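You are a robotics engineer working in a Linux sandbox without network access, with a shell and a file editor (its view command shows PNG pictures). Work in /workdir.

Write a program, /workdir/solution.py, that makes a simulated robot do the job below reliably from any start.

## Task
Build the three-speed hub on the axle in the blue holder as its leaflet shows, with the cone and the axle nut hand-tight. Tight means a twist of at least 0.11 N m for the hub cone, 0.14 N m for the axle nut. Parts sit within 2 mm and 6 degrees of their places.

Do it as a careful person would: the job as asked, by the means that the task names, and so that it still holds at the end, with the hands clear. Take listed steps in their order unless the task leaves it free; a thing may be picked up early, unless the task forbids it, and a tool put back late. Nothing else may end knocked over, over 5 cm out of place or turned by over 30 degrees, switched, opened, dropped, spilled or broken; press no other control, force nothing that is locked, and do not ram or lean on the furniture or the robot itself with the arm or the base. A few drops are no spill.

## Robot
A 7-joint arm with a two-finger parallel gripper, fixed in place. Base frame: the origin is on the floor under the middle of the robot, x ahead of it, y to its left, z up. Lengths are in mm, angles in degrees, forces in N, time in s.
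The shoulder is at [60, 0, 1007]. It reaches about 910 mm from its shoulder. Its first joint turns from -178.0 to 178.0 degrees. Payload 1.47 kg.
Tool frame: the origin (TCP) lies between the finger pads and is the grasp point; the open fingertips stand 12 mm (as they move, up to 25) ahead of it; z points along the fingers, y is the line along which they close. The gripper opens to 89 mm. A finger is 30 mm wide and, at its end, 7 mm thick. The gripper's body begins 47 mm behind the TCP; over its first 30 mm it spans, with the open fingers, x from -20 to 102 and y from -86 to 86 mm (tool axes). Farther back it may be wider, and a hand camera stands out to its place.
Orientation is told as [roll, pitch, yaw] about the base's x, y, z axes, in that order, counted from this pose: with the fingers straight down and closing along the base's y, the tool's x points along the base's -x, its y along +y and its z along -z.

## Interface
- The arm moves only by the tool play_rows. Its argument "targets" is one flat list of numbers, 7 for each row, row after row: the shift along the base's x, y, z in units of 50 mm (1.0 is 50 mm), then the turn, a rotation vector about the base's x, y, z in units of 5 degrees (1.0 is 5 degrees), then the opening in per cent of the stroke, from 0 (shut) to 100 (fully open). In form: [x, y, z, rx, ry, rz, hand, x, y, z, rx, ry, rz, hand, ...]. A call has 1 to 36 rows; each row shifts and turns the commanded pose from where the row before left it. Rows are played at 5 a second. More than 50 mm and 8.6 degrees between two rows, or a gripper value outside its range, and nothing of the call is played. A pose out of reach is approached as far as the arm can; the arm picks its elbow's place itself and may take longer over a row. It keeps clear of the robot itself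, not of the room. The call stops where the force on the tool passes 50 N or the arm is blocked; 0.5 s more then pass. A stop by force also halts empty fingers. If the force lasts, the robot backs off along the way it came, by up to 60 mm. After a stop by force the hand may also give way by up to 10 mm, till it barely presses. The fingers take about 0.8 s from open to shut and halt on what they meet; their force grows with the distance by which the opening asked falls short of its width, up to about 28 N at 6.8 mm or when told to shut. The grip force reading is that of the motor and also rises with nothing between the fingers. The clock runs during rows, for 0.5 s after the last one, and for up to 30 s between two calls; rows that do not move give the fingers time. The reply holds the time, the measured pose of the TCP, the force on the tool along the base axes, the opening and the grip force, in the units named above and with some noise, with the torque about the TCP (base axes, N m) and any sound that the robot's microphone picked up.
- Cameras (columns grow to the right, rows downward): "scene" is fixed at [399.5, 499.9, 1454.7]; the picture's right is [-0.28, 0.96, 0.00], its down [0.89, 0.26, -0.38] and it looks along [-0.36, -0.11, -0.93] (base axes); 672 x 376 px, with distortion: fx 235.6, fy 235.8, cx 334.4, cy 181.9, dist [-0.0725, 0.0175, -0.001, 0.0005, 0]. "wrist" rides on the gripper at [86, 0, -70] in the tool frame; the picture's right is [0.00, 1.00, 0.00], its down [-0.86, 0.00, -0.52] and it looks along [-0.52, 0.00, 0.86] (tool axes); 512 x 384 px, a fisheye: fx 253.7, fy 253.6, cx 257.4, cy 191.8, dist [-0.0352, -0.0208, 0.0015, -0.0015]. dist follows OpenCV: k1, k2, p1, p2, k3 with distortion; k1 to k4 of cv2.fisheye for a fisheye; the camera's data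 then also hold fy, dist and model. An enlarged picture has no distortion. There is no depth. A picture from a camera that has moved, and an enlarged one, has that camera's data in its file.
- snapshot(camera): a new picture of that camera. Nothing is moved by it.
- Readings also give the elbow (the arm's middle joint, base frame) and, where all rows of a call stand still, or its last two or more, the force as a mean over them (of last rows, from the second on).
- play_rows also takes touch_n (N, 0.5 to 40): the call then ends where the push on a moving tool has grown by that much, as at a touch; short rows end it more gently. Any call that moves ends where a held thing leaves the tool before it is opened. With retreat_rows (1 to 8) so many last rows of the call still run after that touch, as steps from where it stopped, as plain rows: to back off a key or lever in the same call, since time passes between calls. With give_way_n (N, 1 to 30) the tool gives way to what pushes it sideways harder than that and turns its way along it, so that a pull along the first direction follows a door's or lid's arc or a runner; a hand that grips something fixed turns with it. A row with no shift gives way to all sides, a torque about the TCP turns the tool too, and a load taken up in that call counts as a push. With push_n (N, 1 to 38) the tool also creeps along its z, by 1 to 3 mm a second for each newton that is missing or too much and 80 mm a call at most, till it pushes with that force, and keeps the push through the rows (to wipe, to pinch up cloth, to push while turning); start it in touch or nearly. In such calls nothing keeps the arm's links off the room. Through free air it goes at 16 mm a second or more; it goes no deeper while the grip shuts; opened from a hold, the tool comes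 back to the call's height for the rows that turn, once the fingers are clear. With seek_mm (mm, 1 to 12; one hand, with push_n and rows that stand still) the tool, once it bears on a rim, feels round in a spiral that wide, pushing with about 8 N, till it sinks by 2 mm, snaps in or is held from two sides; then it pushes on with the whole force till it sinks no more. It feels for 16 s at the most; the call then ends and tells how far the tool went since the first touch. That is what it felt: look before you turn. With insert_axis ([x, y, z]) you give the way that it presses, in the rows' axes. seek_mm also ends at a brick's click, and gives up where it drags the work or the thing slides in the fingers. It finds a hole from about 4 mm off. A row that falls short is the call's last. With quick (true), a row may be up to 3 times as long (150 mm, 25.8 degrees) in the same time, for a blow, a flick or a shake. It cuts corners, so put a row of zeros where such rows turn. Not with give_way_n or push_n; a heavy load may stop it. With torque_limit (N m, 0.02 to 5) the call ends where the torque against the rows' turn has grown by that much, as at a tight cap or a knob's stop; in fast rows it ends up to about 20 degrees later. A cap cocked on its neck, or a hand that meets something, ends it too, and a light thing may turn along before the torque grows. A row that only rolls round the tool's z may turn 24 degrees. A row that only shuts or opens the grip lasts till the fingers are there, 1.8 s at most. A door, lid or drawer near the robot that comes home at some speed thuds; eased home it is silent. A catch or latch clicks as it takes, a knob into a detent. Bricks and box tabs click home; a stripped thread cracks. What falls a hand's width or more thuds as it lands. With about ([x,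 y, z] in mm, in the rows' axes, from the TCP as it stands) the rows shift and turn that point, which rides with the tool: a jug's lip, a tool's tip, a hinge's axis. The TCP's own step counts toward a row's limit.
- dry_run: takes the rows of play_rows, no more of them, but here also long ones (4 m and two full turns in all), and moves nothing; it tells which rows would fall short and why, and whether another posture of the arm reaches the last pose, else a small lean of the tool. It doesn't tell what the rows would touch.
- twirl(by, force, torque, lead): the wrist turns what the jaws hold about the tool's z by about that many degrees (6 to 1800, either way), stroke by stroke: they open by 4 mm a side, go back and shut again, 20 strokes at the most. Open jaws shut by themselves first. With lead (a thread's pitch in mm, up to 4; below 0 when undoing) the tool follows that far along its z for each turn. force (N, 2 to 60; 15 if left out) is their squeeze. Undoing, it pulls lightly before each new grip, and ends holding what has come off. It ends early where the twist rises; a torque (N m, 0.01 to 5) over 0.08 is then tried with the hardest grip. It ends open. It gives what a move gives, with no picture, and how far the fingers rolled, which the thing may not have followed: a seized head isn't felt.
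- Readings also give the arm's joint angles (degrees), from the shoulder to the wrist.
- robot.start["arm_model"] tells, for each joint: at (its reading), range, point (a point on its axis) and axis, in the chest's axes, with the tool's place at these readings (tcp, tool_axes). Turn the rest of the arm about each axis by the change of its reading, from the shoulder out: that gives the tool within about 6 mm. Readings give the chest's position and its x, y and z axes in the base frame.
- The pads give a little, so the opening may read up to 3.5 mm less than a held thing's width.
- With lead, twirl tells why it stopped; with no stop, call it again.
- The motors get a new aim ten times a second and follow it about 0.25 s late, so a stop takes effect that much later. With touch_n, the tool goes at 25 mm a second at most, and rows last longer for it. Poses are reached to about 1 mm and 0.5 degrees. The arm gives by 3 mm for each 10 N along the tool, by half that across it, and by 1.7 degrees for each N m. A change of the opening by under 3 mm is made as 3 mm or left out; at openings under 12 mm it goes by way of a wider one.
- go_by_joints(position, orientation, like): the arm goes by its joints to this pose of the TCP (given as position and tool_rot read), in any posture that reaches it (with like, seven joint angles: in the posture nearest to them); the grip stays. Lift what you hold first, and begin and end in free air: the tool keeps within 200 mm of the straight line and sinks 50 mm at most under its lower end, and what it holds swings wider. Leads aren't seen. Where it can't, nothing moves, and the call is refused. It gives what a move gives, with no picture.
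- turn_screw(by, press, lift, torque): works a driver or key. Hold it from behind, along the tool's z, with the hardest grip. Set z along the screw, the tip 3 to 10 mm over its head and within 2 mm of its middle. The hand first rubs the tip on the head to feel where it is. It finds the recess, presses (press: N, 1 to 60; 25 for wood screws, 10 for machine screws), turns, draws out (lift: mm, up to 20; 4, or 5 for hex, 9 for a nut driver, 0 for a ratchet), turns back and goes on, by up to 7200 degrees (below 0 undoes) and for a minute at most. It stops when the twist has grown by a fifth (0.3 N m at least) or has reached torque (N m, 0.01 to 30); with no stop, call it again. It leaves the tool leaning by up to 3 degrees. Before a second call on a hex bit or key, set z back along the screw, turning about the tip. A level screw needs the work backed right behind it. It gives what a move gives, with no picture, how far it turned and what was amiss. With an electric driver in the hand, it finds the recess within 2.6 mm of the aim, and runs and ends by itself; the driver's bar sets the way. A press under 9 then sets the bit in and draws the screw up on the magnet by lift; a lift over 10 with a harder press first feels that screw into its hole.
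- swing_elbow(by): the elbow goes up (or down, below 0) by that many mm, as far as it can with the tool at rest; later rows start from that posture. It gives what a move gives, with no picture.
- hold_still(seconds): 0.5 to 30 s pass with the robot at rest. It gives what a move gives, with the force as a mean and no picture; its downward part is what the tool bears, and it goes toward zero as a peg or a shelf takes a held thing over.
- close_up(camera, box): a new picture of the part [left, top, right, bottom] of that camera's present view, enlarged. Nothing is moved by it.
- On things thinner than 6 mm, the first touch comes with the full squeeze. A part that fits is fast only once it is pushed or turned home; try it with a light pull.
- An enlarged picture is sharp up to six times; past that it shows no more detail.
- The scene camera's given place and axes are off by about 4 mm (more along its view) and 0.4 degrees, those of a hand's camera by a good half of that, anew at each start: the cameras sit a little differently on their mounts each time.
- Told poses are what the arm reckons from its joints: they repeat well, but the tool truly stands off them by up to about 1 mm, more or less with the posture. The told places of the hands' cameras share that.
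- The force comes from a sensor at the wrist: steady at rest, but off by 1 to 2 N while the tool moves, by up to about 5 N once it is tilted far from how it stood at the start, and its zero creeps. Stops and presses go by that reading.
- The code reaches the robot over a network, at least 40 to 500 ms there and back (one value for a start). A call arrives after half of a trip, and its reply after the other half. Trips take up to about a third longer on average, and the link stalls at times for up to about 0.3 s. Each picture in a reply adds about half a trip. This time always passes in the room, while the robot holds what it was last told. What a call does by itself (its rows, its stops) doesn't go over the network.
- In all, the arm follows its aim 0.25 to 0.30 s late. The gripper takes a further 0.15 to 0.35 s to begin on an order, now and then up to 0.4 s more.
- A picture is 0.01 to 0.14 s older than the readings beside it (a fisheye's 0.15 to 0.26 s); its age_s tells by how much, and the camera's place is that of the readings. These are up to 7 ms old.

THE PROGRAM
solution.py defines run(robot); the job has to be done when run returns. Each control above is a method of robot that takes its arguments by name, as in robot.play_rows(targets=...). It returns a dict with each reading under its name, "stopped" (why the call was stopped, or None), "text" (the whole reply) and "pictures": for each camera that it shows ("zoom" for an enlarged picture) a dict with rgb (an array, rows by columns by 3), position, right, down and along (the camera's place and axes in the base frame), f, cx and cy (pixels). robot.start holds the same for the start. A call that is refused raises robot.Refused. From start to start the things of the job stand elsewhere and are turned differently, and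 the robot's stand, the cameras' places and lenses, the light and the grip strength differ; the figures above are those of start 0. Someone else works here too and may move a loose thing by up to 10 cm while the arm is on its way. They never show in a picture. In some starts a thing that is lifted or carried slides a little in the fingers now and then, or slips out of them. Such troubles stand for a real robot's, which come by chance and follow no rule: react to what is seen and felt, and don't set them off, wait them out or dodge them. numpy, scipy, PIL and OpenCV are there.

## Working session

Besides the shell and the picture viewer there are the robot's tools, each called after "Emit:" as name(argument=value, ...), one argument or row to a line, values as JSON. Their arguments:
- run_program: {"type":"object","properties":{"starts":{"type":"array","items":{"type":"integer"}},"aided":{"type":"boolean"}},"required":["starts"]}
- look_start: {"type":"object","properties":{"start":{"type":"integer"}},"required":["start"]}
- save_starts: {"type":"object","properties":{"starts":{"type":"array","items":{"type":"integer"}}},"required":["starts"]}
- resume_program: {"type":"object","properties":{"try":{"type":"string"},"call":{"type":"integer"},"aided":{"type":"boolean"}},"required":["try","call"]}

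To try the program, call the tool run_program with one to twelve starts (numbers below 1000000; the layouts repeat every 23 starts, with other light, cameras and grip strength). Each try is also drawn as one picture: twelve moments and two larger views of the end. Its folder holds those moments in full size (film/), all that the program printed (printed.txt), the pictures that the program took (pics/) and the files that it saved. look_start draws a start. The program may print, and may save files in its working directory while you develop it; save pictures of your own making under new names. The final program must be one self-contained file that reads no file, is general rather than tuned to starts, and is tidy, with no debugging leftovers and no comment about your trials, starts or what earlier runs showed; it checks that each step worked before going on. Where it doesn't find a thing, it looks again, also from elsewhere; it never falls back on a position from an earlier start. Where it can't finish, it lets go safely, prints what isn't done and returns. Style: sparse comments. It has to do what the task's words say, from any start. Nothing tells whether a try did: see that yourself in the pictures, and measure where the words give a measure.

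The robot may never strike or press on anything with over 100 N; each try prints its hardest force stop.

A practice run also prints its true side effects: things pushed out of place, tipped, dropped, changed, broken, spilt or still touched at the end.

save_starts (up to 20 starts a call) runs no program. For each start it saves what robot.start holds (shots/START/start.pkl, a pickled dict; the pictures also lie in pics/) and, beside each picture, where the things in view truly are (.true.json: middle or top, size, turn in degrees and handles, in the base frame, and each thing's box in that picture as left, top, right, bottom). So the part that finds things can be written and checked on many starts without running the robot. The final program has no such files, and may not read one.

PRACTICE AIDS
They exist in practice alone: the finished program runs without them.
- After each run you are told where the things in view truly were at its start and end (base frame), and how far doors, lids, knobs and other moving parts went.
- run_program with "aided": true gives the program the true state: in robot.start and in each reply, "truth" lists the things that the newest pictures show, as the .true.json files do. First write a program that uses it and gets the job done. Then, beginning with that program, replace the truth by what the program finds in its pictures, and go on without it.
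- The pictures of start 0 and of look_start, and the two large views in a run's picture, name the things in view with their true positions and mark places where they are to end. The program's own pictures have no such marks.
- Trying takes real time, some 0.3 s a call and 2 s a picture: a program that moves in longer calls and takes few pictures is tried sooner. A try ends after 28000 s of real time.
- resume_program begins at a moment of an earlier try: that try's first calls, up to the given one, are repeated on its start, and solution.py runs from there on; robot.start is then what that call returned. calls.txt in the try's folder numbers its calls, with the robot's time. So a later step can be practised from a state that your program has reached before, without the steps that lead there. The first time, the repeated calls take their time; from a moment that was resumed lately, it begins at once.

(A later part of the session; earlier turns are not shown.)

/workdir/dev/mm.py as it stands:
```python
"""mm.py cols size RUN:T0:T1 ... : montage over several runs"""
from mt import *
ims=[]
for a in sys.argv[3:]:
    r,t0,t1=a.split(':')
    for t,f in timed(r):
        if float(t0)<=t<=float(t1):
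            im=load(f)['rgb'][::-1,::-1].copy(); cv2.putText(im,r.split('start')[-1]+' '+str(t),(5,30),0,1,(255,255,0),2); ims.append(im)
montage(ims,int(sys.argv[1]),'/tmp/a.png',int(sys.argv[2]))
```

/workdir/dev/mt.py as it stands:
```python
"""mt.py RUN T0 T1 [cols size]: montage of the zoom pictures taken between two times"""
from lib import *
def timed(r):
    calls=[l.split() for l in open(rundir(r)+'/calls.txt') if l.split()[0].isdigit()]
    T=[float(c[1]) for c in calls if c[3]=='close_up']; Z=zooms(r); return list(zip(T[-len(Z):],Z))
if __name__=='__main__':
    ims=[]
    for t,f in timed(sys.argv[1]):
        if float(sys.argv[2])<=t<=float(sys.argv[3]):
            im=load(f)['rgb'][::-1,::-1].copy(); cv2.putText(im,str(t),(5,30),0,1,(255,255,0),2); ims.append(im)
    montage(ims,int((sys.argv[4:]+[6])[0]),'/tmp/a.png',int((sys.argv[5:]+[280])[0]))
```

View /tmp/a.png

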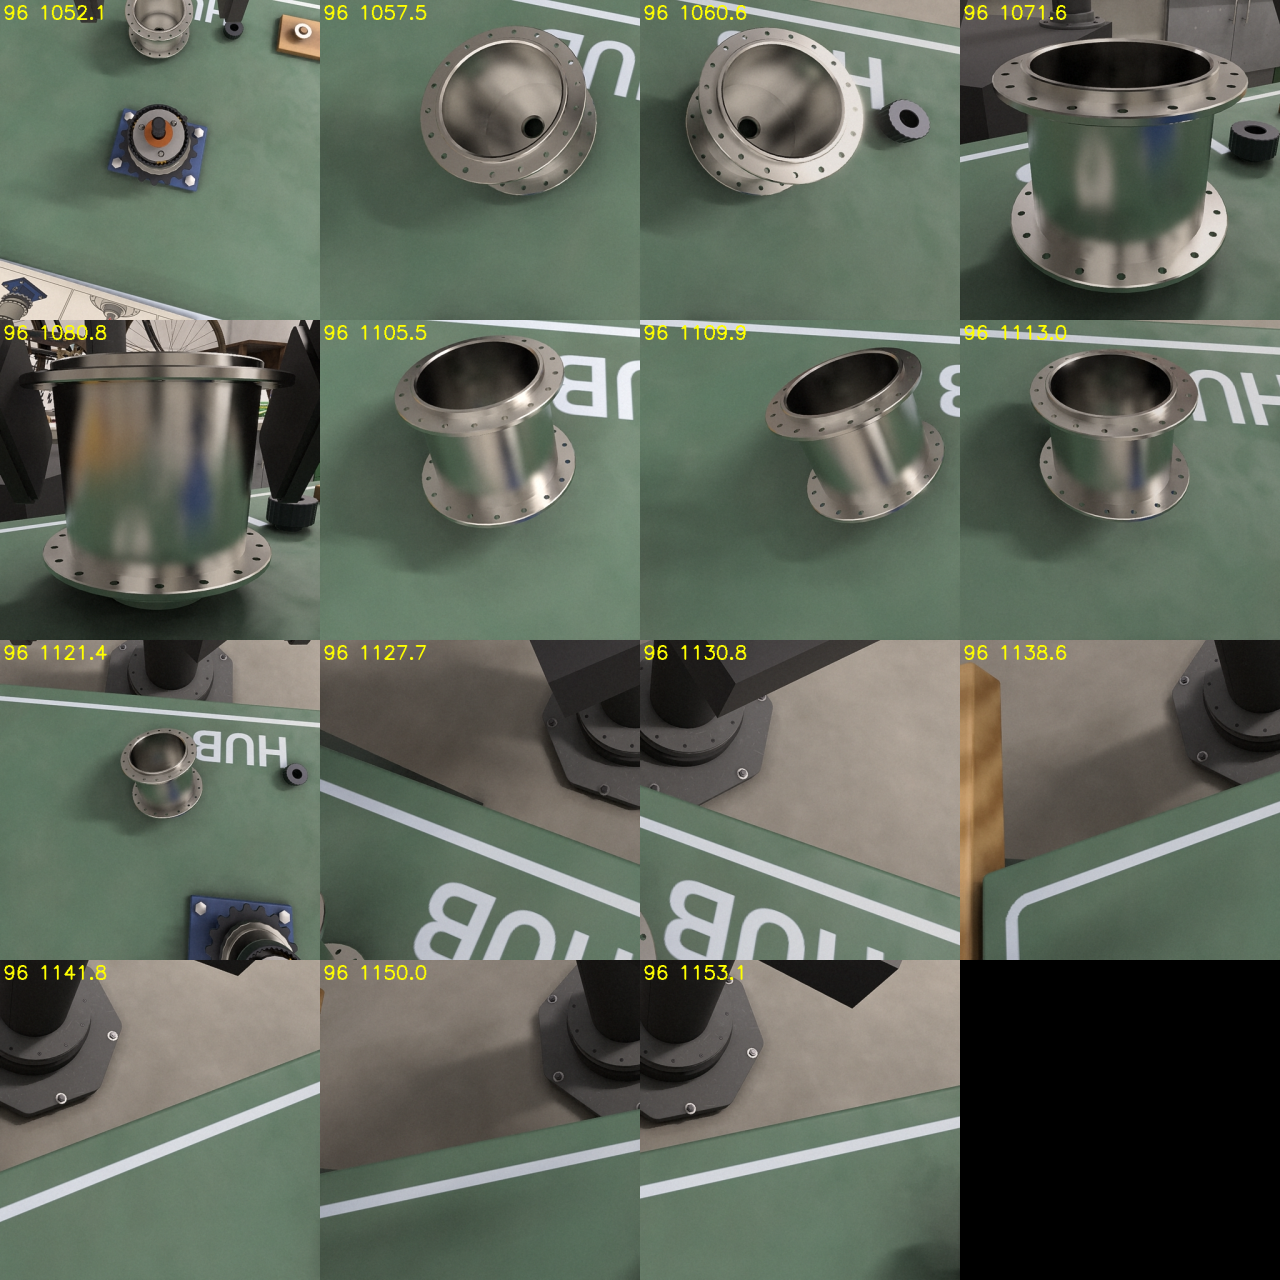

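```bash
cd /workdir/dev; cat src/50_find.py; sed -n '/def survey/,$p' src/70_bench.py
```

```text
# ---- Finding things ----

BENCH_GUESS = 740.0
BOARD_TOP, OTHERS_TOP = 13.0, 50.0
# The job's share of the mat, counted from the holder: to the back (front edge) and to the left (both ends).
MAT_FRONT, MAT_END, ZONE_END = -230.0, -345.0, 415.0
NEARLY_LEVEL = [(0, 0)] + [(10, way) for way in range(0, 360, 45)]
MAP_CELL = 2.0
MAP_BACK, MAP_LEFT = np.arange(-300, 420, MAP_CELL), np.arange(-440, 600, MAP_CELL)


def level_grid(origin, angle, along, across):
    a, b = np.meshgrid(along, across, indexing="ij")
    return origin + a[..., None] * heading(angle) + b[..., None] * heading(angle + 90)


def disc(radius):
    return cv2.getStructuringElement(cv2.MORPH_ELLIPSE, (2 * int(radius) + 1,) * 2)


def is_green(rgb):
    r, g, b = np.moveaxis(rgb + 3.0, -1, 0)
    return (g > 1.08 * r) & (g > 1.03 * b)


def blue_plates(view):
    """Rough poses of blue plates of the holder's size on a green mat, the likeliest first."""
    grid = level_grid(vec(0, 0, BENCH_GUESS + 10), 0, np.arange(-900, 1000, 3.0), np.arange(-950, 950, 3.0))
    top = view.sample(view.rgb, view.project(grid)) * view.shows(grid)[..., None]
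    r, g, b = np.moveaxis(top + 3.0, -1, 0)
    blue = cv2.morphologyEx(np.uint8((b > 1.35 * r) & (b > 1.15 * g)), cv2.MORPH_CLOSE, disc(3))
    count, labels, stats, _ = cv2.connectedComponentsWithStats(blue)
    plates = []
    for i in range(1, count):
        area = 9 * stats[i, 4]
        if not 2500 < area < 12000:
            continue
        blob = np.uint8(labels == i)
        green = is_green(top[cv2.dilate(blob, disc(10)) > cv2.dilate(blob, disc(3))]).mean()
        (x, y), (length, width), angle = cv2.minAreaRect(np.float32(grid[blob > 0][:, :2]))
        if green > 0.4:
            plates.append((green - abs(area / 6500 - 1), vec(x, y, BENCH_GUESS, angle + 90 * (length > width), 0, 0)))
    return [pose for _, pose in sorted(plates, key=lambda plate: -plate[0])]


def paints(rgb, mat, scale):
    """Masks of the colours that parts have, told against the mat's colour."""
    ratio = np.log((cv2.GaussianBlur(rgb.astype(np.float32), (0, 0), 0.8) + 2) / np.float32(mat + 2))
    red, light, blue = ratio[..., 0] - ratio[..., 1], ratio[..., 1], ratio[..., 2] - ratio[..., 1]
    plain = (red > 0.11) & (red < 0.38) & (blue > -0.02) & (blue < 0.42)
    black = (plain & (light < -0.25)) | (plain & (blue > red) & (light < 0.1)) | (light < -1.1)
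    steel = plain & (light > -0.6) & (blue < red + 0.01)
    glaring = rgb[..., :2].min(-1) > 245
    gold = ((blue < -0.3) & (blue < -0.95 * red)) | (glaring & (rgb[..., 2] < 222))
    near_gold, near_steel = (cv2.dilate(np.uint8(mask), disc(reach * scale + 0.5)) > 0
                             for mask, reach in ((gold, 1.5), (steel, 2.5)))
    return {"black": black, "steel": steel, "grey": black | steel, "gold": gold, "balls": near_gold & near_steel,
            "copper": (red > 0.42) & (blue < -0.1) & (blue > -0.85 * red),
            "red": (red > 0.62) & (blue < -0.1) & (blue > -0.85 * red),
            "wood": (red > 0.36) & (red < 0.62) & (blue < -0.08) & (blue > -0.8 * red),
            "mat": np.hypot(red, blue) < 0.11}


def cover_of(view, mask, shape, pose, spill=1.0):
    """Share of the shape's silhouette that the mask covers, less its share of a band round it."""
    axes = axes_of(pose)
    middle = shape.middle(pose)
    span = np.linspace(-1, 1, 48) * (np.hypot(shape.radius, shape.height / 2) * 1.05 + 4)
    across = np.linalg.svd((middle - view.eye)[None])[2][1:]
    grid = (middle + span[:, None, None] * across[0] + span[:, None] * across[1]).reshape(-1, 3)
    inside = shape.hides((2 * grid - view.eye - pose[:3]) @ axes, (view.eye - pose[:3]) @ axes)
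    band = cv2.dilate(np.uint8(inside).reshape(48, 48), disc(4 / (span[1] - span[0]) + 0.5)).ravel() > inside
    seen, values = view.shows(grid), view.sample(np.float32(mask), view.project(grid))
    if min((seen & inside).sum(), (seen & band).sum()) < 10:
        return 0.0
    return float(values[seen & inside].mean() - spill * values[seen & band].mean())


def ring_spots(view, mask, inner, outer, z, count=5):
    """Where the mask shows rings of these radii on that level."""
    cell = max(outer / 14, 0.6)
    middle = view.middle_on(z)
    span = 0.9 * len(view.rgb) / view.scale_at(middle)
    grid = level_grid(middle, 0, np.arange(-span, span, cell), np.arange(-span, span, cell))
    top = view.sample(np.float32(mask), view.project(grid)) * view.frames(grid)
    reach = int((outer + 5) / cell)
    r = cell * np.hypot(*np.mgrid[-reach:reach + 1, -reach:reach + 1])
    ring, hole, rim = (r > inner) & (r < outer), r < inner - 1, (r > outer + 1) & (r < outer + 5)
    merit = cv2.filter2D(top, -1, ring / ring.sum() - 0.25 * hole / hole.sum() - 0.75 * rim / rim.sum())
    peaks = (merit > 0.25) & (merit >= cv2.dilate(merit, disc(reach // 2)))
    return grid[peaks][np.argsort(-merit[peaks])[:count]]


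def parts_in(view, mat, level, names=LOOKS):
    """The upright parts that a picture of the bench shows."""
    masks, found = paints(view.rgb, mat, view.scale_at(view.middle_on(level))), []
    for name in names:
        paint, (inner, outer, z), least_edges, least_cover = LOOKS[name]
        for spot in ring_spots(view, masks[paint], inner, outer, level + z):
            part = Part(name, np.r_[spot - z * UP, 0, 0, 0])
            around = view.project(spot + np.c_[circle(outer + 5), np.zeros(120)])
            if name in ON_PEGS and view.sample(np.float32(masks["wood"]), around).mean() > 0.4:
                part.pose[:3] = view.on_level(view.project(spot), level + PEG_TOP + z) - z * UP
            within_larger = any(max(apart(other.pose, spot), outer + 10) < other.shape.radius for other in found)
            if within_larger or not part.in_view(view, 1):
                continue
            if part.shape.fold != 4 and cover_of(view, masks[paint], part.shape, part.pose) < 0.6 * least_cover:
                continue
            edges, part.pose = match(view, part.shape, part.pose, 3)
            cover = cover_of(view, masks[paint], part.shape, part.pose)
            if edges > least_edges and cover > least_cover:
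                part.score = edges + cover / 2 + part.shape.radius / 200
                found.append(part)
    return distinct(found)


def distinct(parts):
    kept = []
    for part in sorted(parts, key=lambda part: -part.score):
        if all(apart(part.pose, other.pose) > max(part.shape.radius, other.shape.radius) + 2 for other in kept):
            kept.append(part)
    return kept


def blob_middles(views, masks, radius, grid, count=3):
    """The points of the grid at which all views show a blob of that size."""
    r = np.hypot(*np.mgrid[-13:14, -13:14])
    kernel = (r < 8) / (r < 8).sum() - (abs(r - 11.5) < 2) / (abs(r - 11.5) < 2).sum()
    votes = []
    for view, mask in zip(views, masks):
        shrink = 8 / (radius * view.scale_at(grid.mean(0)))
        small = cv2.resize(np.float32(mask), None, fx=shrink, fy=shrink, interpolation=cv2.INTER_AREA)
        pixels = (view.project(grid) + 0.5) * shrink - 0.5
        blobs = cv2.filter2D(small, -1, kernel, borderType=cv2.BORDER_CONSTANT)
        votes.append(map_coordinates(blobs, pixels.T[::-1], order=1) * view.frames(grid))
    votes, middles = np.mean(votes, 0) + np.min(votes, 0), []
    while len(middles) < count and votes.max() > 0.25:
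        middles.append(grid[votes.argmax()])
        votes[np.linalg.norm((grid - middles[-1]) * (1, 1, 0.4), axis=1) < 1.3 * radius] = 0
    return middles


def fill_blob(views, masks, shape, middle, axes, may_tilt=True):
    """Moves the shape until its silhouettes match the masks."""
    def cover(middle, axes):
        return sum(cover_of(view, mask, shape, shape.centred(middle, axes)) for view, mask in zip(views, masks))

    best = cover(middle, axes)
    for step in (2, 2, 1, 0.5):
        for way in np.vstack([np.eye(6), -np.eye(6)]) * step * vec(1, 1, 2, 5 * may_tilt, 5 * may_tilt, 0):
            while way.any():
                trial = middle + way[:3], axes @ turn(way[3:])
                score = cover(*trial)
                if score <= best:
                    break
                best, (middle, axes) = score, trial
    return middle, axes


def sharpest(views, shape, middle, trials):
    """The trial axes under which the views show the most edges near that middle, and where the views then put it."""
    slid = [[slide(view, shape, shape.centred(middle, axes), 5) for view in views] for axes in trials]
    best = np.argmax([sum(score for score, _ in results) for results in slid])
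    rays = [shape.middle(pose) - view.eye for view, (_, pose) in zip(views, slid[best])]
    across = [np.eye(3) - np.outer(ray, ray) / (ray @ ray) for ray in rays]
    return np.linalg.solve(sum(across), sum(a @ view.eye for a, view in zip(across, views))), trials[best]


def fit_freely(views, shape, middle, axes):
    """Fits the edges of a shape that may lie any way round; gives their agreement and the pose."""
    def sharpness(trial):
        return sum(slide(view, shape, shape.centred(middle, trial), 1.5)[0] for view in views)

    axes = max((axes @ axes_of(spin) for spin in yaw_trials(shape, np.zeros(6))), key=sharpness)

    def place(numbers):
        return [shape.centred(numbers[:3], axes @ turn(numbers[3:]))] * len(views)

    numbers = adjust([(view, shape) for view in views], np.r_[middle, 0, 0, 0], (3, 3, 3, 10, 10, 5 * (shape.fold > 0)),
                     place, (1.2, 1, 0.7, 0.7, 0.5, 0.35, 0.25, 0.25))
    pose = place(numbers)[0]
    return np.mean([view.agreement(shape, pose) for view in views]), pose


def attitudes(views, masks, shape, middle):
    """Likely ways in which the shape lies in the blob, as (middle, axes): on an end, propped up or on its side."""
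    def cover(axes):
        return sum(cover_of(view, mask, shape, shape.centred(middle, axes)) for view, mask in zip(views, masks))

    for base in (np.eye(3), OVER)[:1 if shape.reversible else 2]:
        yield fill_blob(views, masks, shape, middle, base, False)
        propped = [turn(tilt * heading(way)) @ base for tilt in (15, 30, 50) for way in range(0, 360, 30)]
        yield fill_blob(views, masks, shape, middle, max(propped, key=cover))
        yield sharpest(views, shape, middle, [turn(tilt * heading(way)) @ base for tilt, way in NEARLY_LEVEL])
    ways = range(0, 180 if shape.reversible else 360, 10)
    yield sharpest(views, shape, middle, [turn(90 * heading(way)) for way in ways])


def find_fallen(views, masks, shape, grid):
    """The (merit, pose) of each way in which the shape may lie with its middle among these points."""
    starts = [start for middle in blob_middles(views, masks, shape.radius, grid)
              for start in attitudes(views, masks, shape, middle)]
    centre, reach = grid.mean(0), np.ptp(grid[:, 0]) / 2
    levels = [slide(views[0], shape, vec(*centre[:2], z, 0, 0, 0), reach)[1] for z in np.unique(grid[:, 2])]
    level = max(levels, key=lambda pose: sum(slide(view, shape, pose, 2)[0] for view in views))
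    fits = []
    for start in starts + [(shape.middle(level), np.eye(3))]:
        edges, pose = fit_freely(views, shape, *start)
        cover, colour = (np.mean([cover_of(view, mask, shape, pose, spill) for view, mask in zip(views, masks)])
                         for spill in (1, 0))
        log('  fallen', edges, cover, colour, pose)
        if edges + cover / 2 > 0.62 or (edges > 0.42 and colour > 0.5):
            fits.append((edges + cover / 2, pose))
    return fits


def mat_colour(view):
    return np.median(view.rgb[is_green(view.rgb)], axis=0)


def fixture_heights(views, grid):
    """Heights over the map of what is no loose part: leaflets, boards, the holder and the other job's things."""
    bare, wood = np.zeros((2, *grid.shape[:2]), bool)
    for view in views:
        masks, pixels, framed = paints(view.rgb, mat_colour(view), 1), view.project(grid), view.frames(grid)
        bare |= framed & (view.sample(np.float32(masks["mat"]), pixels) > 0.5)
        wood |= framed & (view.sample(np.float32(masks["wood"]), pixels) > 0.5)
    back, left = np.meshgrid(MAP_BACK, MAP_LEFT, indexing="ij")
    leaflets = cv2.morphologyEx(np.uint8(~bare & (back > 90) & (left > MAT_END)), cv2.MORPH_OPEN, np.ones((45, 45)))
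    heights = np.minimum(2.3 * MAP_CELL * np.cumsum(np.maximum.accumulate(leaflets, 0), 0), 350)
    wood = cv2.morphologyEx(cv2.morphologyEx(np.uint8(wood & ~bare), cv2.MORPH_OPEN, disc(2)), cv2.MORPH_CLOSE, disc(9))
    others = cv2.dilate(cv2.morphologyEx(np.uint8(~bare & (left > ZONE_END)), cv2.MORPH_OPEN, disc(2)), disc(2))
    for area, height in (((wood > 0) & (back > MAT_FRONT) & (left > MAT_END + 20), BOARD_TOP), (others > 0, OTHERS_TOP),
                         ((abs(back) < 35) & (abs(left) < 49), 12), (left < MAT_END - 60, OTHERS_TOP)):
        heights[area] = np.maximum(heights[area], height)
    return np.float32(heights)


    def survey_spots(self):
        return ([self.at(-125, left) for left in (-210, -10, 190, 390)]
                + [self.at(80, left) for left in (390, 190, -10, -210)])

    def local(self, points):
        return (points - self.axle) @ turn([0, 0, self.back])

    def hub_tubes(self):
        return [(0, 5, 0, AXLE_TOP), (0, 12, 0, 46), (0, 30, 0, 30)] + [
            (0, part.shape.radius + apart(part.pose, self.axle), 0, part.pose[2] + part.shape.height - self.level)
            for part in self.stack]

    def cells(self, points):
        cells = np.rint((self.local(points)[..., :2] - (MAP_BACK[0], MAP_LEFT[0])) / MAP_CELL).astype(int)
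        return tuple(np.moveaxis(np.clip(cells, 0, (len(MAP_BACK) - 1, len(MAP_LEFT) - 1)), -1, 0))

    def round_about(self, centre, radius):
        back, left, _ = self.local(centre)
        return np.hypot(MAP_BACK[:, None] - back, MAP_LEFT - left) < radius

    def mat_in(self, view):
        return mat_colour(view) if is_green(view.rgb).mean() > 0.15 else self.mat

    def paint_of(self, name, view):
        return paints(view.rgb, self.mat_in(view), view.scale_at(view.middle_on(self.level)))[LOOKS[name][0]]

    def survey(self, names):
        """Maps the bench and finds these parts; a look-alike among the other job's things is taken only at need."""
        views = [self.overlook(spot, 390, 150) for spot in self.survey_spots()]
        self.fixtures = fixture_heights(views, level_grid(self.axle, self.back, MAP_BACK, MAP_LEFT))
        found = distinct([part for view in views for part in parts_in(view, self.mat_in(view), self.level)])
        for part in sorted(found, key=lambda part: self.local(part.middle)[1] > ZONE_END):
            if sum(other.name == part.name for other in self.loose) < names.count(part.name):
                self.loose.append(part)
                self.fixtures[self.round_about(part.middle, part.shape.radius + 10) & (self.fixtures == OTHERS_TOP)] = 0
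        for name in LOOKS:
            for _ in range(names.count(name) - sum(part.name == name for part in self.loose)):
                part = self.search(name, None)
                self.loose += [part] if part else []
        for part in self.loose: log('loose', part.name, part.score, part.pose)

    def examine(self, name, spot, reach):
        """Looks closely for the part about a spot, upright or fallen."""
        shape, views = SHAPES[name], []
        for aside in (0.35, -0.35):
            views.append(self.overlook(spot, 180, shape.radius + reach + 8, -12, aside))
            standing = np.r_[spot[:2], self.level, 0, 0, 0]
            score, pose = match(views[0], shape, standing, 8)
            if score > 0.5 and right_way_up(views[0], shape, pose, score):
                return Part(name, pose, score)
        span = np.arange(-reach, reach + 1, 2.0)
        floor = level_grid(vec(*spot[:2], self.level), 0, span, span).reshape(-1, 3)
        supports = self.heights(shape.radius)
        tops = supports[self.cells(floor)] + max(shape.radius, shape.height / 2) + 3
        grid = np.vstack([floor[tops > z] + z * UP for z in np.arange(1, tops.max(), 3)])
        parts = []
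        for merit, pose in find_fallen(views, [self.paint_of(name, view) for view in views], shape, grid):
            if shape.reversible and lean_of(pose) > 90:
                pose = shape.upturned(pose)
            if lean_of(pose) < 4:
                pose = np.r_[shape.middle(pose) - shape.height / 2 * UP, pose[3], 0, 0]
            lowest = Part(name, pose).hull[:, 2].min() - self.level
            unsupported = max(0, -lowest - 1, lowest - supports[self.cells(shape.middle(pose))] - 1)
            if unsupported < 5:
                parts.append(Part(name, raised(pose, -lowest * (lowest < 2)), merit - 0.04 * unsupported))
        return max(parts, key=lambda part: part.score, default=None)

    def take_stock(self, view):
        """The upright parts in a picture; those that were moved get their new place, and the map the mat it shows."""
        mat, grid = self.mat_in(view), level_grid(self.axle, self.back, MAP_BACK, MAP_LEFT)
        seen = parts_in(view, mat, self.level)
        bare = view.sample(np.float32(paints(view.rgb, mat, 1)["mat"]), view.project(grid)) > 0.5
        bare &= view.frames(grid) & (MAP_BACK > 90)[:, None] & (MAP_LEFT < ZONE_END)
        self.fixtures[cv2.morphologyEx(np.uint8(bare), cv2.MORPH_CLOSE, disc(22)) > 0] = 0
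        for part in self.loose:
            like = [other for other in seen if other.name == part.name and apart(other.pose, part.pose) < 125]
            if like and part.name not in ("planet gear", "small ball cage"):
                nearest = min(like, key=lambda other: apart(other.pose, part.pose))
                if apart(nearest.pose, part.pose) > 5 and self.fixtures[self.cells(nearest.middle)] < OTHERS_TOP:
                    part.pose = nearest.pose
        return seen

    def search(self, name, near):
        """Looks for one more such part: round the place where it was last, on the hub, then all over the bench."""
        tried, (_, (inner, outer, z), _, _) = [], LOOKS[name]
        centre = self.axle if near is None else np.r_[near[:2], self.level]
        sweeps = [] if near is None else [(centre, 260, 75, -12), (centre, 370, 150, -6)]
        sweeps += [(spot, 390, 150, 0) for spot in sorted(self.survey_spots(), key=lambda spot: apart(spot, centre))]
        sweeps += [(self.at(-40, left), 370, 240, 0) for left in (-290, -100, 100, 300, 490)]
        for count, sweep in enumerate(sweeps):
            view = self.overlook(*sweep)
            mask = self.paint_of(name, view)
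            spots = [part.middle for part in self.take_stock(view) if part.name == name]
            spots += [*ring_spots(view, mask, inner, outer, self.level + z, 8)]
            for spot in spots:
                known = [(part.middle, part.shape.radius - outer / 2) for part in self.loose] + tried
                if (self.fixtures[self.cells(spot)] < 30 and view.shows(spot[None])[0] and all(
                        np.linalg.norm(view.project(spot) - view.project(at)) > (max(size, 0) + 8) * view.scale_at(at)
                        for at, size in known)):
                    tried.append((spot, outer))
                    part = self.examine(name, spot, 16)
                    log('examine', spot, part and part.pose)
                    if part and all(apart(part.middle, other.middle) > 4 for other in self.loose if other.name == name):
                        return part
            if count == 1 and apart(centre, self.axle) < 130:
                part = self.examine(name, self.axle + 75 * UP, 50)
                log('examine hub', part and part.pose)
                if part and all(np.linalg.norm(part.middle - other.middle) > 4 for other in self.stack):
                    return part
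        return None

    def heights(self, margin, skip=None):
        """A map of how high things stand, each made wider by the margin."""
        heights = self.fixtures.copy()
        columns = [(self.axle, radius, top) for _, radius, _, top in self.hub_tubes()]
        columns += [(part.middle, part.shape.radius, part.hull[:, 2].max() - self.level)
                    for part in self.loose if part is not skip]
        for centre, radius, top in columns:
            within = self.round_about(centre, radius + 1.5)
            heights[within] = np.maximum(heights[within], top)
        if skip:
            heights[heights < skip.hull[:, 2].min() - self.level + 2] = 0
        return cv2.dilate(heights, disc(margin / MAP_CELL))

    def headroom(self, heights, body, at, axes):
        """How far the hand (body, in the tool's frame) and the forearm stay over whatever stands on the bench."""
        points = np.vstack([body @ axes.T + at, self.arm.forearm_points(at, axes)])
        under = heights[self.cells(points)]
        return np.min(points[:, 2] - self.level - under, where=under > 0, initial=99)

    def travel(self, at, axes):
        """Goes up as far as needed to pass over everything, across and down."""
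        arm, heights = self.arm, self.heights(10)
        if abs(arm.joints[2]) > 50 and np.linalg.norm(at - arm.aim) > 30:
            self.untwist()
        body = np.vstack([hand_points(arm.width), hand_points(arm.opening)])
        for cruise in np.arange(min(arm.aim[2], at[2]), self.level + 420, 20):
            start, end = ((arm.within_reach(np.r_[p[:2], cruise], a) if cruise > p[2] + 1 else p, a)
                          for p, a in ((arm.aim, arm.aim_axes), (at, axes)))
            path = [start] + arm.swing_to(start, end)
            if all(self.headroom(heights, body, *pose) > 8 for pose in path):
                break
        self.fly(at, axes, path)
```

```bash
cd /workdir/dev; sed -n '428,470p' ../runs/049_start96/calls.txt | tr '\n' ';'; python3 mm.py 4 300 049_start96:975:1050; cat src/20_parts.py | sed -n '1,200p'
```

```text
428 989.7 s close_up;429 991.2 s play_rows;430 992.9 s play_rows;431 994.6 s play_rows;432 999.5 s play_rows;433 1001.3 s play_rows;434 1002.3 s play_rows;435 1003.8 s play_rows;436 1005.4 s play_rows;437 1006.9 s play_rows;438 1008.7 s play_rows;439 1009.0 s close_up;440 1012.6 s play_rows;441 1013.1 s close_up;442 1015.5 s play_rows;443 1017.4 s play_rows;444 1019.3 s play_rows;445 1021.3 s play_rows;446 1021.7 s close_up;447 1023.2 s play_rows;448 1027.3 s play_rows;449 1027.7 s close_up;450 1029.4 s play_rows;451 1031.2 s play_rows;452 1032.7 s play_rows;453 1034.7 s play_rows;454 1035.1 s close_up;455 1038.7 s play_rows;456 1039.1 s close_up;457 1044.2 s play_rows;458 1044.5 s close_up;459 1048.4 s play_rows;460 1048.7 s close_up;461 1051.7 s play_rows;462 1052.1 s close_up;463 1057.1 s play_rows;464 1057.5 s close_up;465 1060.3 s play_rows;466 1060.6 s close_up;467 1071.2 s play_rows;468 1071.6 s close_up;469 1074.5 s play_rows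;470 1076.4 s play_rows;AXLE_TOP = 151.0
PINS = [14.85 * heading(120 * k)[:2] for k in range(3)]
SPROCKET = teeth(18, 33.7, 38.3, 8.7, 3.8)
CORNERS = np.array([(1, 1), (-1, 1), (-1, -1), (1, -1)])
CROSS = repeated([(9.1, -2.95), (16.9, -2.95), (16.9, 2.95), (9.1, 2.95), (7.7, 5.8), (5.8, 7.7)], 4)

HOLDER = Shape([(3.35, AXLE_TOP), (4.7, 149), (11, 45.8), (11, 36), (4.6, 119.5), (CORNERS * (33.9, 47.9), 7)]
               + [(hexagon(9.8)[:, ::-1] + at, 11.3) for at in CORNERS * (25, 39)],
               [(0, 4.6, 50, 119.5), (0, 4.7, 119.5, 149), (0, 3.8, 149, 150), (0, 11, 36, 45.8)], fold=2)
PIN_TIPS = Shape([(circle(1, at), 21.75) for at in PINS], [(0, 2.03, 14.5, 20.6, *at) for at in PINS],
                 fold=3, spacing=0.25)
AXLE_TIP = Shape([(3.35, 0), (4.7, -2)], [(0, 4.7, -22, -2), (0, 3.8, -2, -1)], spacing=0.5)

SHAPES = {
    "small ball cage": Shape([(12.45, 3.1), (6.9, 3.1), (12.45, 1.8)], [(6.9, 12.45, 1.8, 3.1)], spacing=0.5),
    "sprocket driver": Shape([(14.9, 26.2), (5, 26.2), (18.85, 13.3), (14.9, 13.3), (SPROCKET, 2.9)],
                             [(5, 14.9, 13.3, 26.2), (0, 18.85, 2.9, 13.3), (0, 36.5, 0.5, 2.9)],
                             fold=18, under=[(SPROCKET, 0), (13, 0)]),
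    "large ball cage": Shape([(22.15, 3.95), (15.45, 3.95), (22.15, 2.05), (15.45, 2.05)],
                             [(15.45, 22.15, 2.05, 3.95)]),
    "ball ring": Shape([(25.35, 15), (15.45, 15), (28.7, 9.6), (28.7, 0)],
                       [(15.45, 25.35, 9.6, 15), (22.6, 28.7, 0, 9.6)],
                       under=[(22.6, 0), (15.45, 9.6)]),
    "clutch sleeve": Shape([(7.45, 10.6), (7.45, 0.3), (5.85, 11), (5.15, 10)],
                           [(5.15, 7.45, 0, 10), (5.85, 7.45, 10, 10.6)], spacing=0.5),
    "sliding clutch": Shape([(CROSS, 0), (CROSS, 7.85), (5.7, 7.85), (5.05, 7.4)],
                            [(5.05, 9.6, 0, 7.4)] + [(0, 2.9, 0, 7.5, *(r * heading(90 * k)[:2]))
                                                     for k in range(4) for r in (10.5, 14)], fold=4),
    "planet carrier": Shape([(24.7, 2.65), (24.7, 0), (21.65, 5.9), (5.1, 5.9)]
                            + [(circle(r, at), z) for at in PINS for r, z in ((1, 21.75), (2.03, 5.9))],
                            [(5.1, 24.7, 0, 2.65), (5.1, 21.65, 2.65, 5.9)]
                            + [(0, 2.03, 5.9, 20.2, *at) for at in PINS],
                            fold=3, spacing=0.6, under=[(5.1, 0)]),
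    "sun gear": Shape([(teeth(16, 6.45, 8, 2, 0.6), z) for z in (0, 9)] + [(5.9, 9), (5.05, 8.25)],
                      [(5.05, 7.7, 0, 8.25)], fold=16, spacing=0.4),
    "planet gear": Shape([(teeth(14, 5.6, 7.2, 2.1, 0.6), 9), (3.05, 9), (2.25, 8.2)], [(2.25, 7.1, 0, 8.2)],
                         fold=14, spacing=0.4),
    "gear ring": Shape([(25.05, 11.6), (25.05, 0.3), (23.25, 11.6)], [(22.3, 25.05, 0, 11.6)]),
    "carrier cover": Shape([(20.35, 3.1), (20.35, 0), (10, 10.3), (5.1, 10.3)]
                           + [(circle(2.45, at), 3.1) for at in PINS],
                           [(5.1, 20.35, 0, 3.1), (5.1, 10, 3.1, 10.3)],
                           fold=3, spacing=0.6, under=[(5.1, 0)] + [(circle(2.45, at), 0) for at in PINS]),
    "thrust washer": Shape([(10.95, 2.3), (5.05, 2.3), (10.95, 0.4)], [(5.05, 10.95, 0.4, 2.3)], spacing=0.5),
    "hub shell": Shape([(17.9, 67.3), (14.4, 67.3), (12.95, 66), (28.5, 57), (36.2, 53.8), (36.2, 52.2), (36.2, 6.3),
                        (36.2, 4.6)],
                       [(12.95, 17.9, 57, 66), (14.4, 17.9, 66, 67.3), (0, 28.5, 53.8, 57), (0, 36.2, 52.2, 53.8),
                        (0, 28.4, 0, 52.2), (0, 36.2, 4.6, 6.3)], spacing=1.2, under=[(28.4, 0), (25.7, 0)]),
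    "hub cone": Shape([(11.35, 14.5), (11.35, 4), (4.95, 14.3)], [(4.95, 11.35, 4, 14.5), (4.95, 6.4, 0, 4)],
                      spacing=0.5, under=[(6.4, 0), (5.1, 0), (6.4, 4)]),
    "lock washer": Shape([(9.95, 1.7), (5, 1.7), (9.95, 0.3)], [(5, 9.95, 0.3, 1.7)], spacing=0.5),
    "axle nut": Shape([(hexagon(16.95), 7.75), (hexagon(16.95), 0), (4.95, 7.75)], [(4.95, 8.45, 0, 7.75)],
                      fold=6, spacing=0.5),
}


# Colour, the ring that it shows (inner, outer, z), least agreement of edges and of colour.
LOOKS = {
    "hub shell": ("steel", (5, 36, 55), 0.42, 0.5),
    "sprocket driver": ("grey", (5, 36, 3), 0.36, 0.4),
    "ball ring": ("steel", (15.5, 28, 12), 0.46, 0.55),
    "planet carrier": ("steel", (5, 24.7, 4), 0.44, 0.55),
    "gear ring": ("black", (22, 25.5, 11), 0.39, 0.3),
    "large ball cage": ("balls", (15.5, 22, 4), 0.33, 0.3),
    "carrier cover": ("steel", (5, 20.3, 3), 0.53, 0.6),
    "sliding clutch": ("black", (5, 13, 7.8), 0.3, 0.45),
    "small ball cage": ("balls", (7, 12.5, 3), 0.26, 0.3),
    "hub cone": ("black", (3, 11.4, 12), 0.5, 0.45),
    "thrust washer": ("red", (5, 11, 2), 0.5, 0.6),
    "lock washer": ("steel", (5, 10, 2), 0.58, 0.6),
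    "axle nut": ("steel", (5, 9, 7.7), 0.47, 0.45),
    "clutch sleeve": ("copper", (5, 7.5, 11), 0.5, 0.3),
    "sun gear": ("black", (4, 8, 7), 0.18, 0.35),
    "planet gear": ("gold", (2.3, 7, 9), 0.15, 0.45),
}

# Width at which it is held; heights over its foot of the fingers' lowest corner and of their edge at the grip.
HOLDS = {
    "small ball cage": (25, -2.5, -0.8),
    "sprocket driver": (30, 14.5, 17),
    "large ball cage": (44.3, 0.2, 0.8),
    "ball ring": (57.5, 1.2, 3),
    "clutch sleeve": (15, 1.2, 3),
    "sliding clutch": (33.8, 0.8, 2),
    "planet carrier": (49.5, 0.2, 0.7),
    "sun gear": (15.5, 1, 2.5),
    "planet gear": (14.3, 2.8, 3.8),
    "gear ring": (50, 1.2, 3),
    "carrier cover": (20, 3.7, 4.8),
    "thrust washer": (22, -3.5, -1.8),
    "hub shell": (36, 58, 59.5),
    "hub cone": (22.7, 5, 6.5),
    "lock washer": (20, -3.5, -1.8),
    "axle nut": (17, 1, 2.2),
}
# Width and height of the rim by which a fallen part is held, where that is not the middle of its usual hold.
RIMS = {"sprocket driver": (76, 1.5), "ball ring": (57.5, 4.8), "planet carrier": (49.5, 1.3),
        "carrier cover": (40.7, 1.5), "hub shell": (72.4, 29), "hub cone": (22.7, 9.2)}
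PEG_TOP = 19.0
ON_PEGS = ("small ball cage", "thrust washer", "lock washer")


class Part:
    def __init__(self, name, pose, score=0.0):
        self.name, self.pose, self.score = name, pose, score
        self.shape = SHAPES[name]

    @property
    def middle(self):
        return self.shape.middle(self.pose)

    @property
    def hull(self):
        """Points all over the part."""
        ends = [np.c_[circle(radius * share, at)[::5], np.full(24, z)]
                for _, radius, foot, top, *at in self.shape.tubes for z in (foot, top) for share in (0.5, 1)]
        return np.vstack(ends + [self.shape.points[::5], np.zeros((1, 3))]) @ axes_of(self.pose).T + self.pose[:3]

    def on_peg(self, level):
        return self.name in ON_PEGS and abs(self.pose[2] - level - PEG_TOP) < 2.5

    def in_view(self, view, margin):
        return view.shows(self.middle + np.c_[circle(self.shape.radius + margin), np.zeros(120)]).all()


def screen_of(pose, *tubes):
    """A test for the points that these tubes hide from an eye."""
    solid, axes = Shape([(1, 0)], tubes), axes_of(pose)
    return lambda points, eye: solid.hides((points - pose[:3]) @ axes, (eye - pose[:3]) @ axes)
```

View /tmp/a.png

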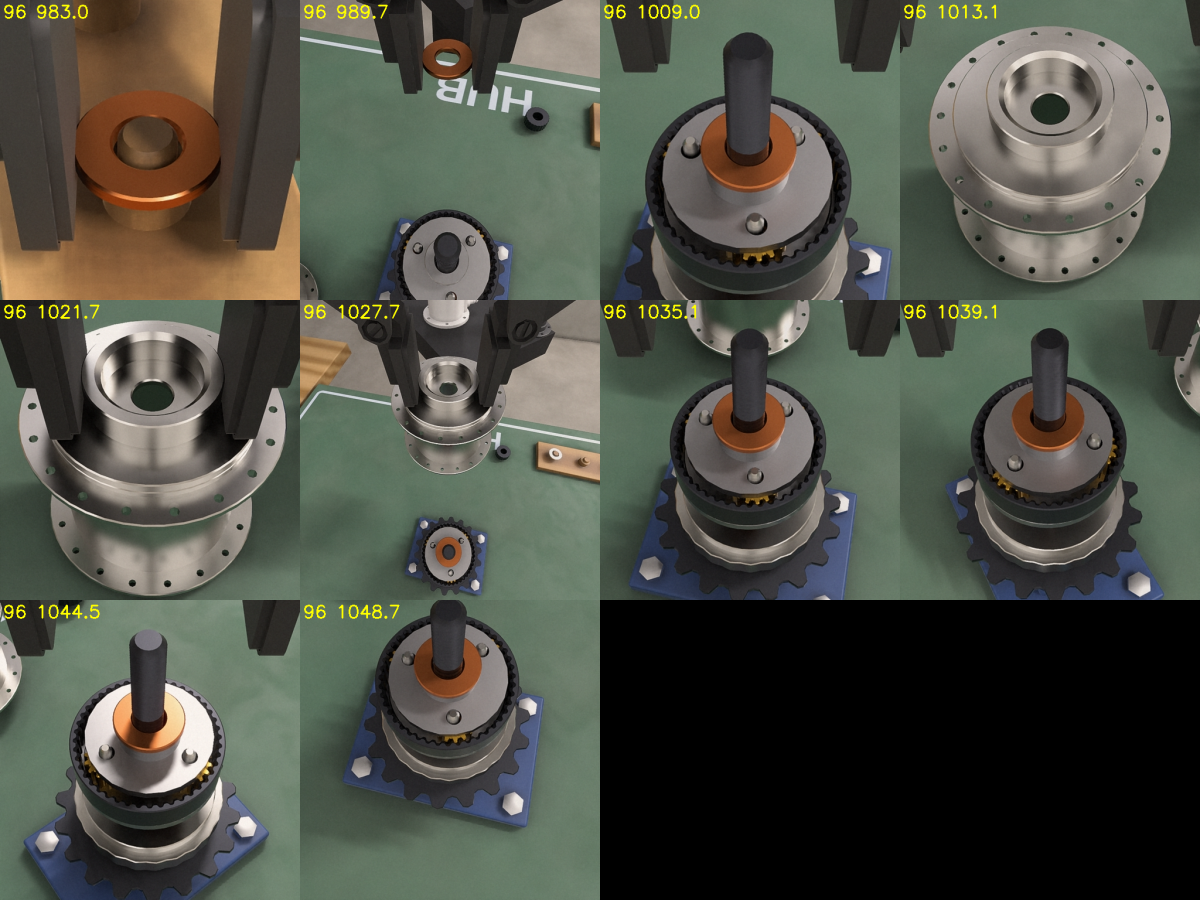

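```bash
cd /workdir/dev; cat t_drop2.py; cat x18.py; cat x15.py; cat resume.py; cat src/05_log.py; sed -n '/^class Shape/,$p' src/10_shape.py
```

```text
def run(robot):
    b = Builder(robot); arm = b.arm
    b.find_holder(); b.calibrate(); b.survey([s[0] for s in STEPS])
    Builder.carrier = lambda self: Part("planet carrier", np.zeros(6))
    rng = np.random.default_rng(int(abs(b.axle[0] * 100)))
    names = ["lock washer", "hub cone", "axle nut", "planet gear", "sun gear", "clutch sleeve", "hub cone"]
    for name in names:
        b.last_seen, b.setbacks, b.tried_in_vain = None, 0, []
        high = 17 if name in ON_PEGS else rng.uniform(30, 60)
        try:
            log('STEP', name, high, checkpoint(b))
            dropped = False
            for attempt in range(5):
                try:
                    b.fetch(name, [0])
                    if dropped:
                        b.set_down(); print(name, int(high), 'ok', attempt, end='; '); break
                    room = MAP_CELL * cv2.distanceTransform(np.uint8(b.heights(0) == 0), cv2.DIST_L2, 3) - b.held.shape.radius
                    while True:
                        spot = b.at(rng.uniform(-170, 30), rng.uniform(-170, 170)); axes = hand_axes(arm.outward(spot) + rng.choice([-70, 70]), 0 if name in ON_PEGS else rng.uniform(45, 65))
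                        at = spot + high * UP - axes @ b.grasp[0]
                        if room[b.cells(spot)] > 15 and apart(spot, b.axle) > 85 and arm.reaches(at, axes, 20) and b.headroom(b.heights(10), hand_points(40), at, axes) > 10: break
                    b.carry(at, axes)
                    dropped = True
                    arm.held_width = 0; arm.opening = arm.width + 8
                    arm.shift(15 * UP + 10 * heading(rng.uniform(0, 360)), step=5)
                    raise Setback("let go")
                except Setback as s:
                    log('SETBACK', s, arm.at - b.axle, arm.width, arm.stopped, checkpoint(b))
                    b.recover()
            else: print(name, 'FAILED', end='; ')
        except Trouble as t:
            print(name, int(high), 'TROUBLE', t, end='; '); log('TROUBLE', t); b.give_up()
"""replays examine() on the saved view pairs of the drop tests"""
from x15 import *
import re, sol_dev as S
def cases(runs):
    for r in runs:
        T=timed(r); mount=state(r)[1]['mount']; V=[(t,View(load(f),mount)) for t,f in T]; name=None; t0=0; k=0
        for l in open(rundir(r)+'/log.txt'):
            m=re.search(r't=([\d.]+)$',l.strip())
            if m: t0=float(m[1])
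            if l.startswith('STEP'): name=re.match(r'STEP (?:\d+ )?([a-z ]+?) (\d|t=)',l)[1]
            if l.startswith('examine ['):
                g=re.findall(r'\[(.*?)\]',l); spot=np.array(g[0].split(),float); old=np.array(g[1].split(),float) if len(g)>1 else None
                for i,(t,v) in enumerate(V):
                    near=lambda v: np.linalg.norm(v.project(spot)-256)<60 and abs(abs((v.eye-spot)@v.axes[:,0])/np.linalg.norm(v.eye-spot)-.33)<.02
                    if i>=k and t>t0 and near(v):
                        two=i+1<len(V) and near(V[i+1][1]); k=i+1+two
                        if two: yield r,t0,t,name,spot,old,[v,V[i+1][1]]
                        break
if __name__=='__main__':
    ims=[]; t00=time.time()
    for r,t0,t,name,spot,old,views in cases(sys.argv[1:]):
        b=restored(r,t0); it=iter(views); b.overlook=lambda *a:next(it); p=b.examine(name,spot,16)
        if p or old is not None:
            print(r,t,name,'old',old is not None and round(lean_of(old)),'new',p and (round(lean_of(p.pose)),round(p.score,2)))
            ims.append(overlay(views[0],[(p.shape,p.pose)] if p else [],size=300))
    print(time.time()-t00); montage(ims,6,'/tmp/a.png',300)
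from mt import *
import os; os.chdir('/tmp')
def restored(r,t):
    n=int(rundir(r).split('start')[-1]); s,a=state(r,t)
    class R: start=pickle.load(open(f'/workdir/shots/{n%23}/start.pkl','rb'))
    b=Builder(R); P=lambda p: p and Part(p[0],np.array(p[1]),p[2])
    b.__dict__.update(s); b.arm.__dict__.update(a); b.fixtures=np.float32(b.fixtures); b.loose=[P(p) for p in b.loose]; b.stack=[P(p) for p in b.stack]; b.held=P(b.held); return b
def view_at(r,t):
    return View(load(min(timed(r),key=lambda z:abs(z[0]-t))[1]),state(r)[1]['mount'])
if __name__=='__main__':
    b=restored('033_start32',356); p=Part('planet carrier',vec(932.09,-153.34,740.4,79.3,0,0)); print(b.local(p.middle),b.fixtures[b.cells(p.middle)])
    for lean in (48,54,60,66):
        at,ax=grasp_pose(p,b.arm.outward(p.pose),lean,b.level); print(lean,b.arm.stretch(at,ax)-b.arm.span,b.headroom(b.heights(0),hand_points(58),at,ax))
    v=view_at('033_start27',569); b=restored('033_start27',569); s,p=match(v,SHAPES['gear ring'],vec(300.4,419.3,b.level,0,0,0),6); print(s,p)
    montage([overlay(v,[(SHAPES['gear ring'],p)],size=330),v.rgb[::-1,::-1].copy()]+[view_at('033_start32',t).rgb[::-1,::-1].copy() for t in (365,369,375)],5,'/tmp/a.png',330)
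"""python3 resume.py RUN TIME [test.py]: builds solution.py that goes on from a checkpoint; prints the call number"""
import sys,glob,pickle,zlib,base64
from build import source
d=sorted(glob.glob('/workdir/runs/'+sys.argv[1]) or glob.glob('/workdir/runs/'+sys.argv[1]+'*'))[-1]; t=float(sys.argv[2])
f=min(glob.glob(d+'/state_*.pkl'),key=lambda f:abs(float(f[-11:-4])-t)); t=float(f[-11:-4])
calls=[l.split() for l in open(d+'/calls.txt') if l.split()[0].isdigit()]
print(d.split('/')[-1],min((c for c in calls if c[3] not in('close_up','snapshot')),key=lambda c:abs(float(c[1])-t)),t)
blob=base64.b64encode(zlib.compress(open(f,'rb').read()))
open('/workdir/solution.py','w').write(source()+f'''

def restore(robot):
    import pickle,zlib,base64
    robot.start['pictures']=robot.snapshot(camera='wrist')['pictures']
    b=Builder(robot); s,a=pickle.loads(zlib.decompress(base64.b64decode({blob})))
    P=lambda p: p and Part(p[0],np.array(p[1]),p[2])
    b.__dict__.update(s); b.arm.__dict__.update(a); b.fixtures=np.float32(b.fixtures)
    b.loose=[P(p) for p in b.loose]; b.stack=[P(p) for p in b.stack]; b.held=P(b.held)
    return b

def run(robot):
    b=restore(robot)
    try:
        if b.held: b.recover()
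        last=b.last_seen
        if last is not None and apart(last,b.axle)>1: b.stack.append(b.fit(*STEPS[len(b.stack)]))
        b.assemble(); print('done')
    except Trouble as t: print('Stopped',t)

'''+''.join(open(f).read() for f in sys.argv[3:]))
_LOG = []


def log(*items):
    if not _LOG:
        _LOG.append(open("log.txt", "w"))
    def show(item):
        if isinstance(item, (np.ndarray, list, tuple)):
            return "[" + " ".join(show(v) for v in item) + "]"
        return f"{item:.2f}" if isinstance(item, (float, np.floating)) else str(item)
    print(*map(show, items), file=_LOG[0], flush=True)


def checkpoint(b):
    import pickle
    plain = lambda p: (p.name, p.pose.tolist(), float(p.score))
    state = {k: v for k, v in b.__dict__.items() if k not in ("arm", "loose", "stack", "held", "fixtures")}
    state.update(loose=[plain(p) for p in b.loose], stack=[plain(p) for p in b.stack], held=b.held and plain(b.held),
                 fixtures=np.uint16(b.fixtures))
    arm = {k: getattr(b.arm, k) for k in ("mount", "aim", "aim_axes", "opening", "held_width", "camera_places", "camera_facings")}
    pickle.dump((state, arm), open("state_%07.1f.pkl" % b.arm.reply["time"], "wb"))
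    return "t=%.1f" % b.arm.reply["time"]


def truly(b, name):
    return [(t["centre"], t["yaw"], t["tilt"]) for t in b.arm.reply.get("truth", []) if t["name"] == name]


class Shape:
    """Edge model: rims are (radius or outline, z); tubes (bore, radius, foot, top[, x, y]) give sides and hide.
    Rims in under show only from below; a shape without them is the same either way up."""

    def __init__(self, rims, tubes, fold=0, spacing=0.8, under=()):
        self.fold = fold
        self.reversible = not under
        self.spacing = spacing
        self.tubes = np.array([(*tube, 0, 0)[:6] for tube in tubes], float)
        points, tangents = [], []
        for outline, z in [*rims, *under]:
            ring = circle(outline) if np.isscalar(outline) else outline
            steps = np.roll(ring, -1, 0) - ring
            lengths = np.linalg.norm(steps, axis=1)
            ends = np.cumsum(lengths)
            count = int(ends[-1] / spacing)
            along = (np.arange(count) + 0.5) * ends[-1] / count
            i = np.searchsorted(ends, along)
            way = steps[i] / lengths[i, None]
            points.append(np.c_[ring[i] + way * (along - ends[i] + lengths[i])[:, None], np.full(count, z)])
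            tangents.append(np.c_[way, np.zeros(count)])
        self.points, self.tangents = np.vstack(points), np.vstack(tangents)
        self.under = np.arange(len(self.points)) >= sum(map(len, points[:len(rims)]))
        self.radius = np.hypot(*self.points[:, :2].T).max()
        self.height = self.points[:, 2].max()

    def hides(self, points, eye):
        """Which of the points the shape hides from the eye, all in its own frame."""
        rays = eye - points
        rays /= np.linalg.norm(rays, axis=1)[:, None]
        rise = np.where(np.abs(rays[:, 2]) < 1e-6, 1e-6, rays[:, 2])
        flat = (rays[:, :2] ** 2).sum(1) + 1e-12
        hidden = np.zeros(len(points), bool)
        for bore, radius, foot, top, x, y in self.tubes:
            off = points[:, :2] - (x, y)
            middle = -(off * rays[:, :2]).sum(1) / flat
            miss = (off ** 2).sum(1) - flat * middle ** 2
            outer = np.sqrt(np.maximum((radius - 0.1) ** 2 - miss, 0) / flat)
            inner = np.sqrt(np.maximum((bore + 0.1) ** 2 - miss, 0) / flat)
            levels = (np.array([[foot + 0.1], [top - 0.1]]) - points[:, 2]) / rise
            first, last = np.maximum(levels.min(0), 0), levels.max(0)
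            for enter, leave in ((middle - outer, middle - inner), (middle + inner, middle + outer)):
                hidden |= np.minimum(leave, last) > np.maximum(enter, first) + 0.02
        return hidden

    def middle(self, pose):
        return pose[:3] + axes_of(pose)[:, 2] * self.height / 2

    def centred(self, middle, axes):
        return pose_from(middle - axes[:, 2] * self.height / 2, axes)

    def upturned(self, pose):
        return self.centred(self.middle(pose), axes_of(pose) @ OVER)

    def edges(self, eye):
        """Points and tangents of the edges that the eye sees."""
        if self.reversible and eye[2] < self.height / 2:
            points, tangents = self.edges(eye @ OVER + self.height * UP)
            return points @ OVER + self.height * UP, tangents @ OVER
        facing = ~self.under | (eye[2] < self.points[:, 2])
        points, tangents = [self.points[facing]], [self.tangents[facing]]
        for _, radius, foot, top, x, y in self.tubes:
            to_eye = eye[:2] - (x, y)
            distance = np.linalg.norm(to_eye)
            heights = np.arange(foot + 0.8, top - 0.6, self.spacing * max(1, abs(eye[2] - top) / distance))
            if distance < radius + 15 or not len(heights):
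                continue
            for side in (-1, 1):
                at = vec(x, y, 0) + radius * heading(bearing(to_eye) + side * np.degrees(np.arccos(radius / distance)))
                points.append(at + heights[:, None] * UP)
                tangents.append(np.tile(UP, (len(heights), 1)))
        points, tangents = np.vstack(points), np.vstack(tangents)
        seen = ~self.hides(points, eye)
        return points[seen], tangents[seen]
```

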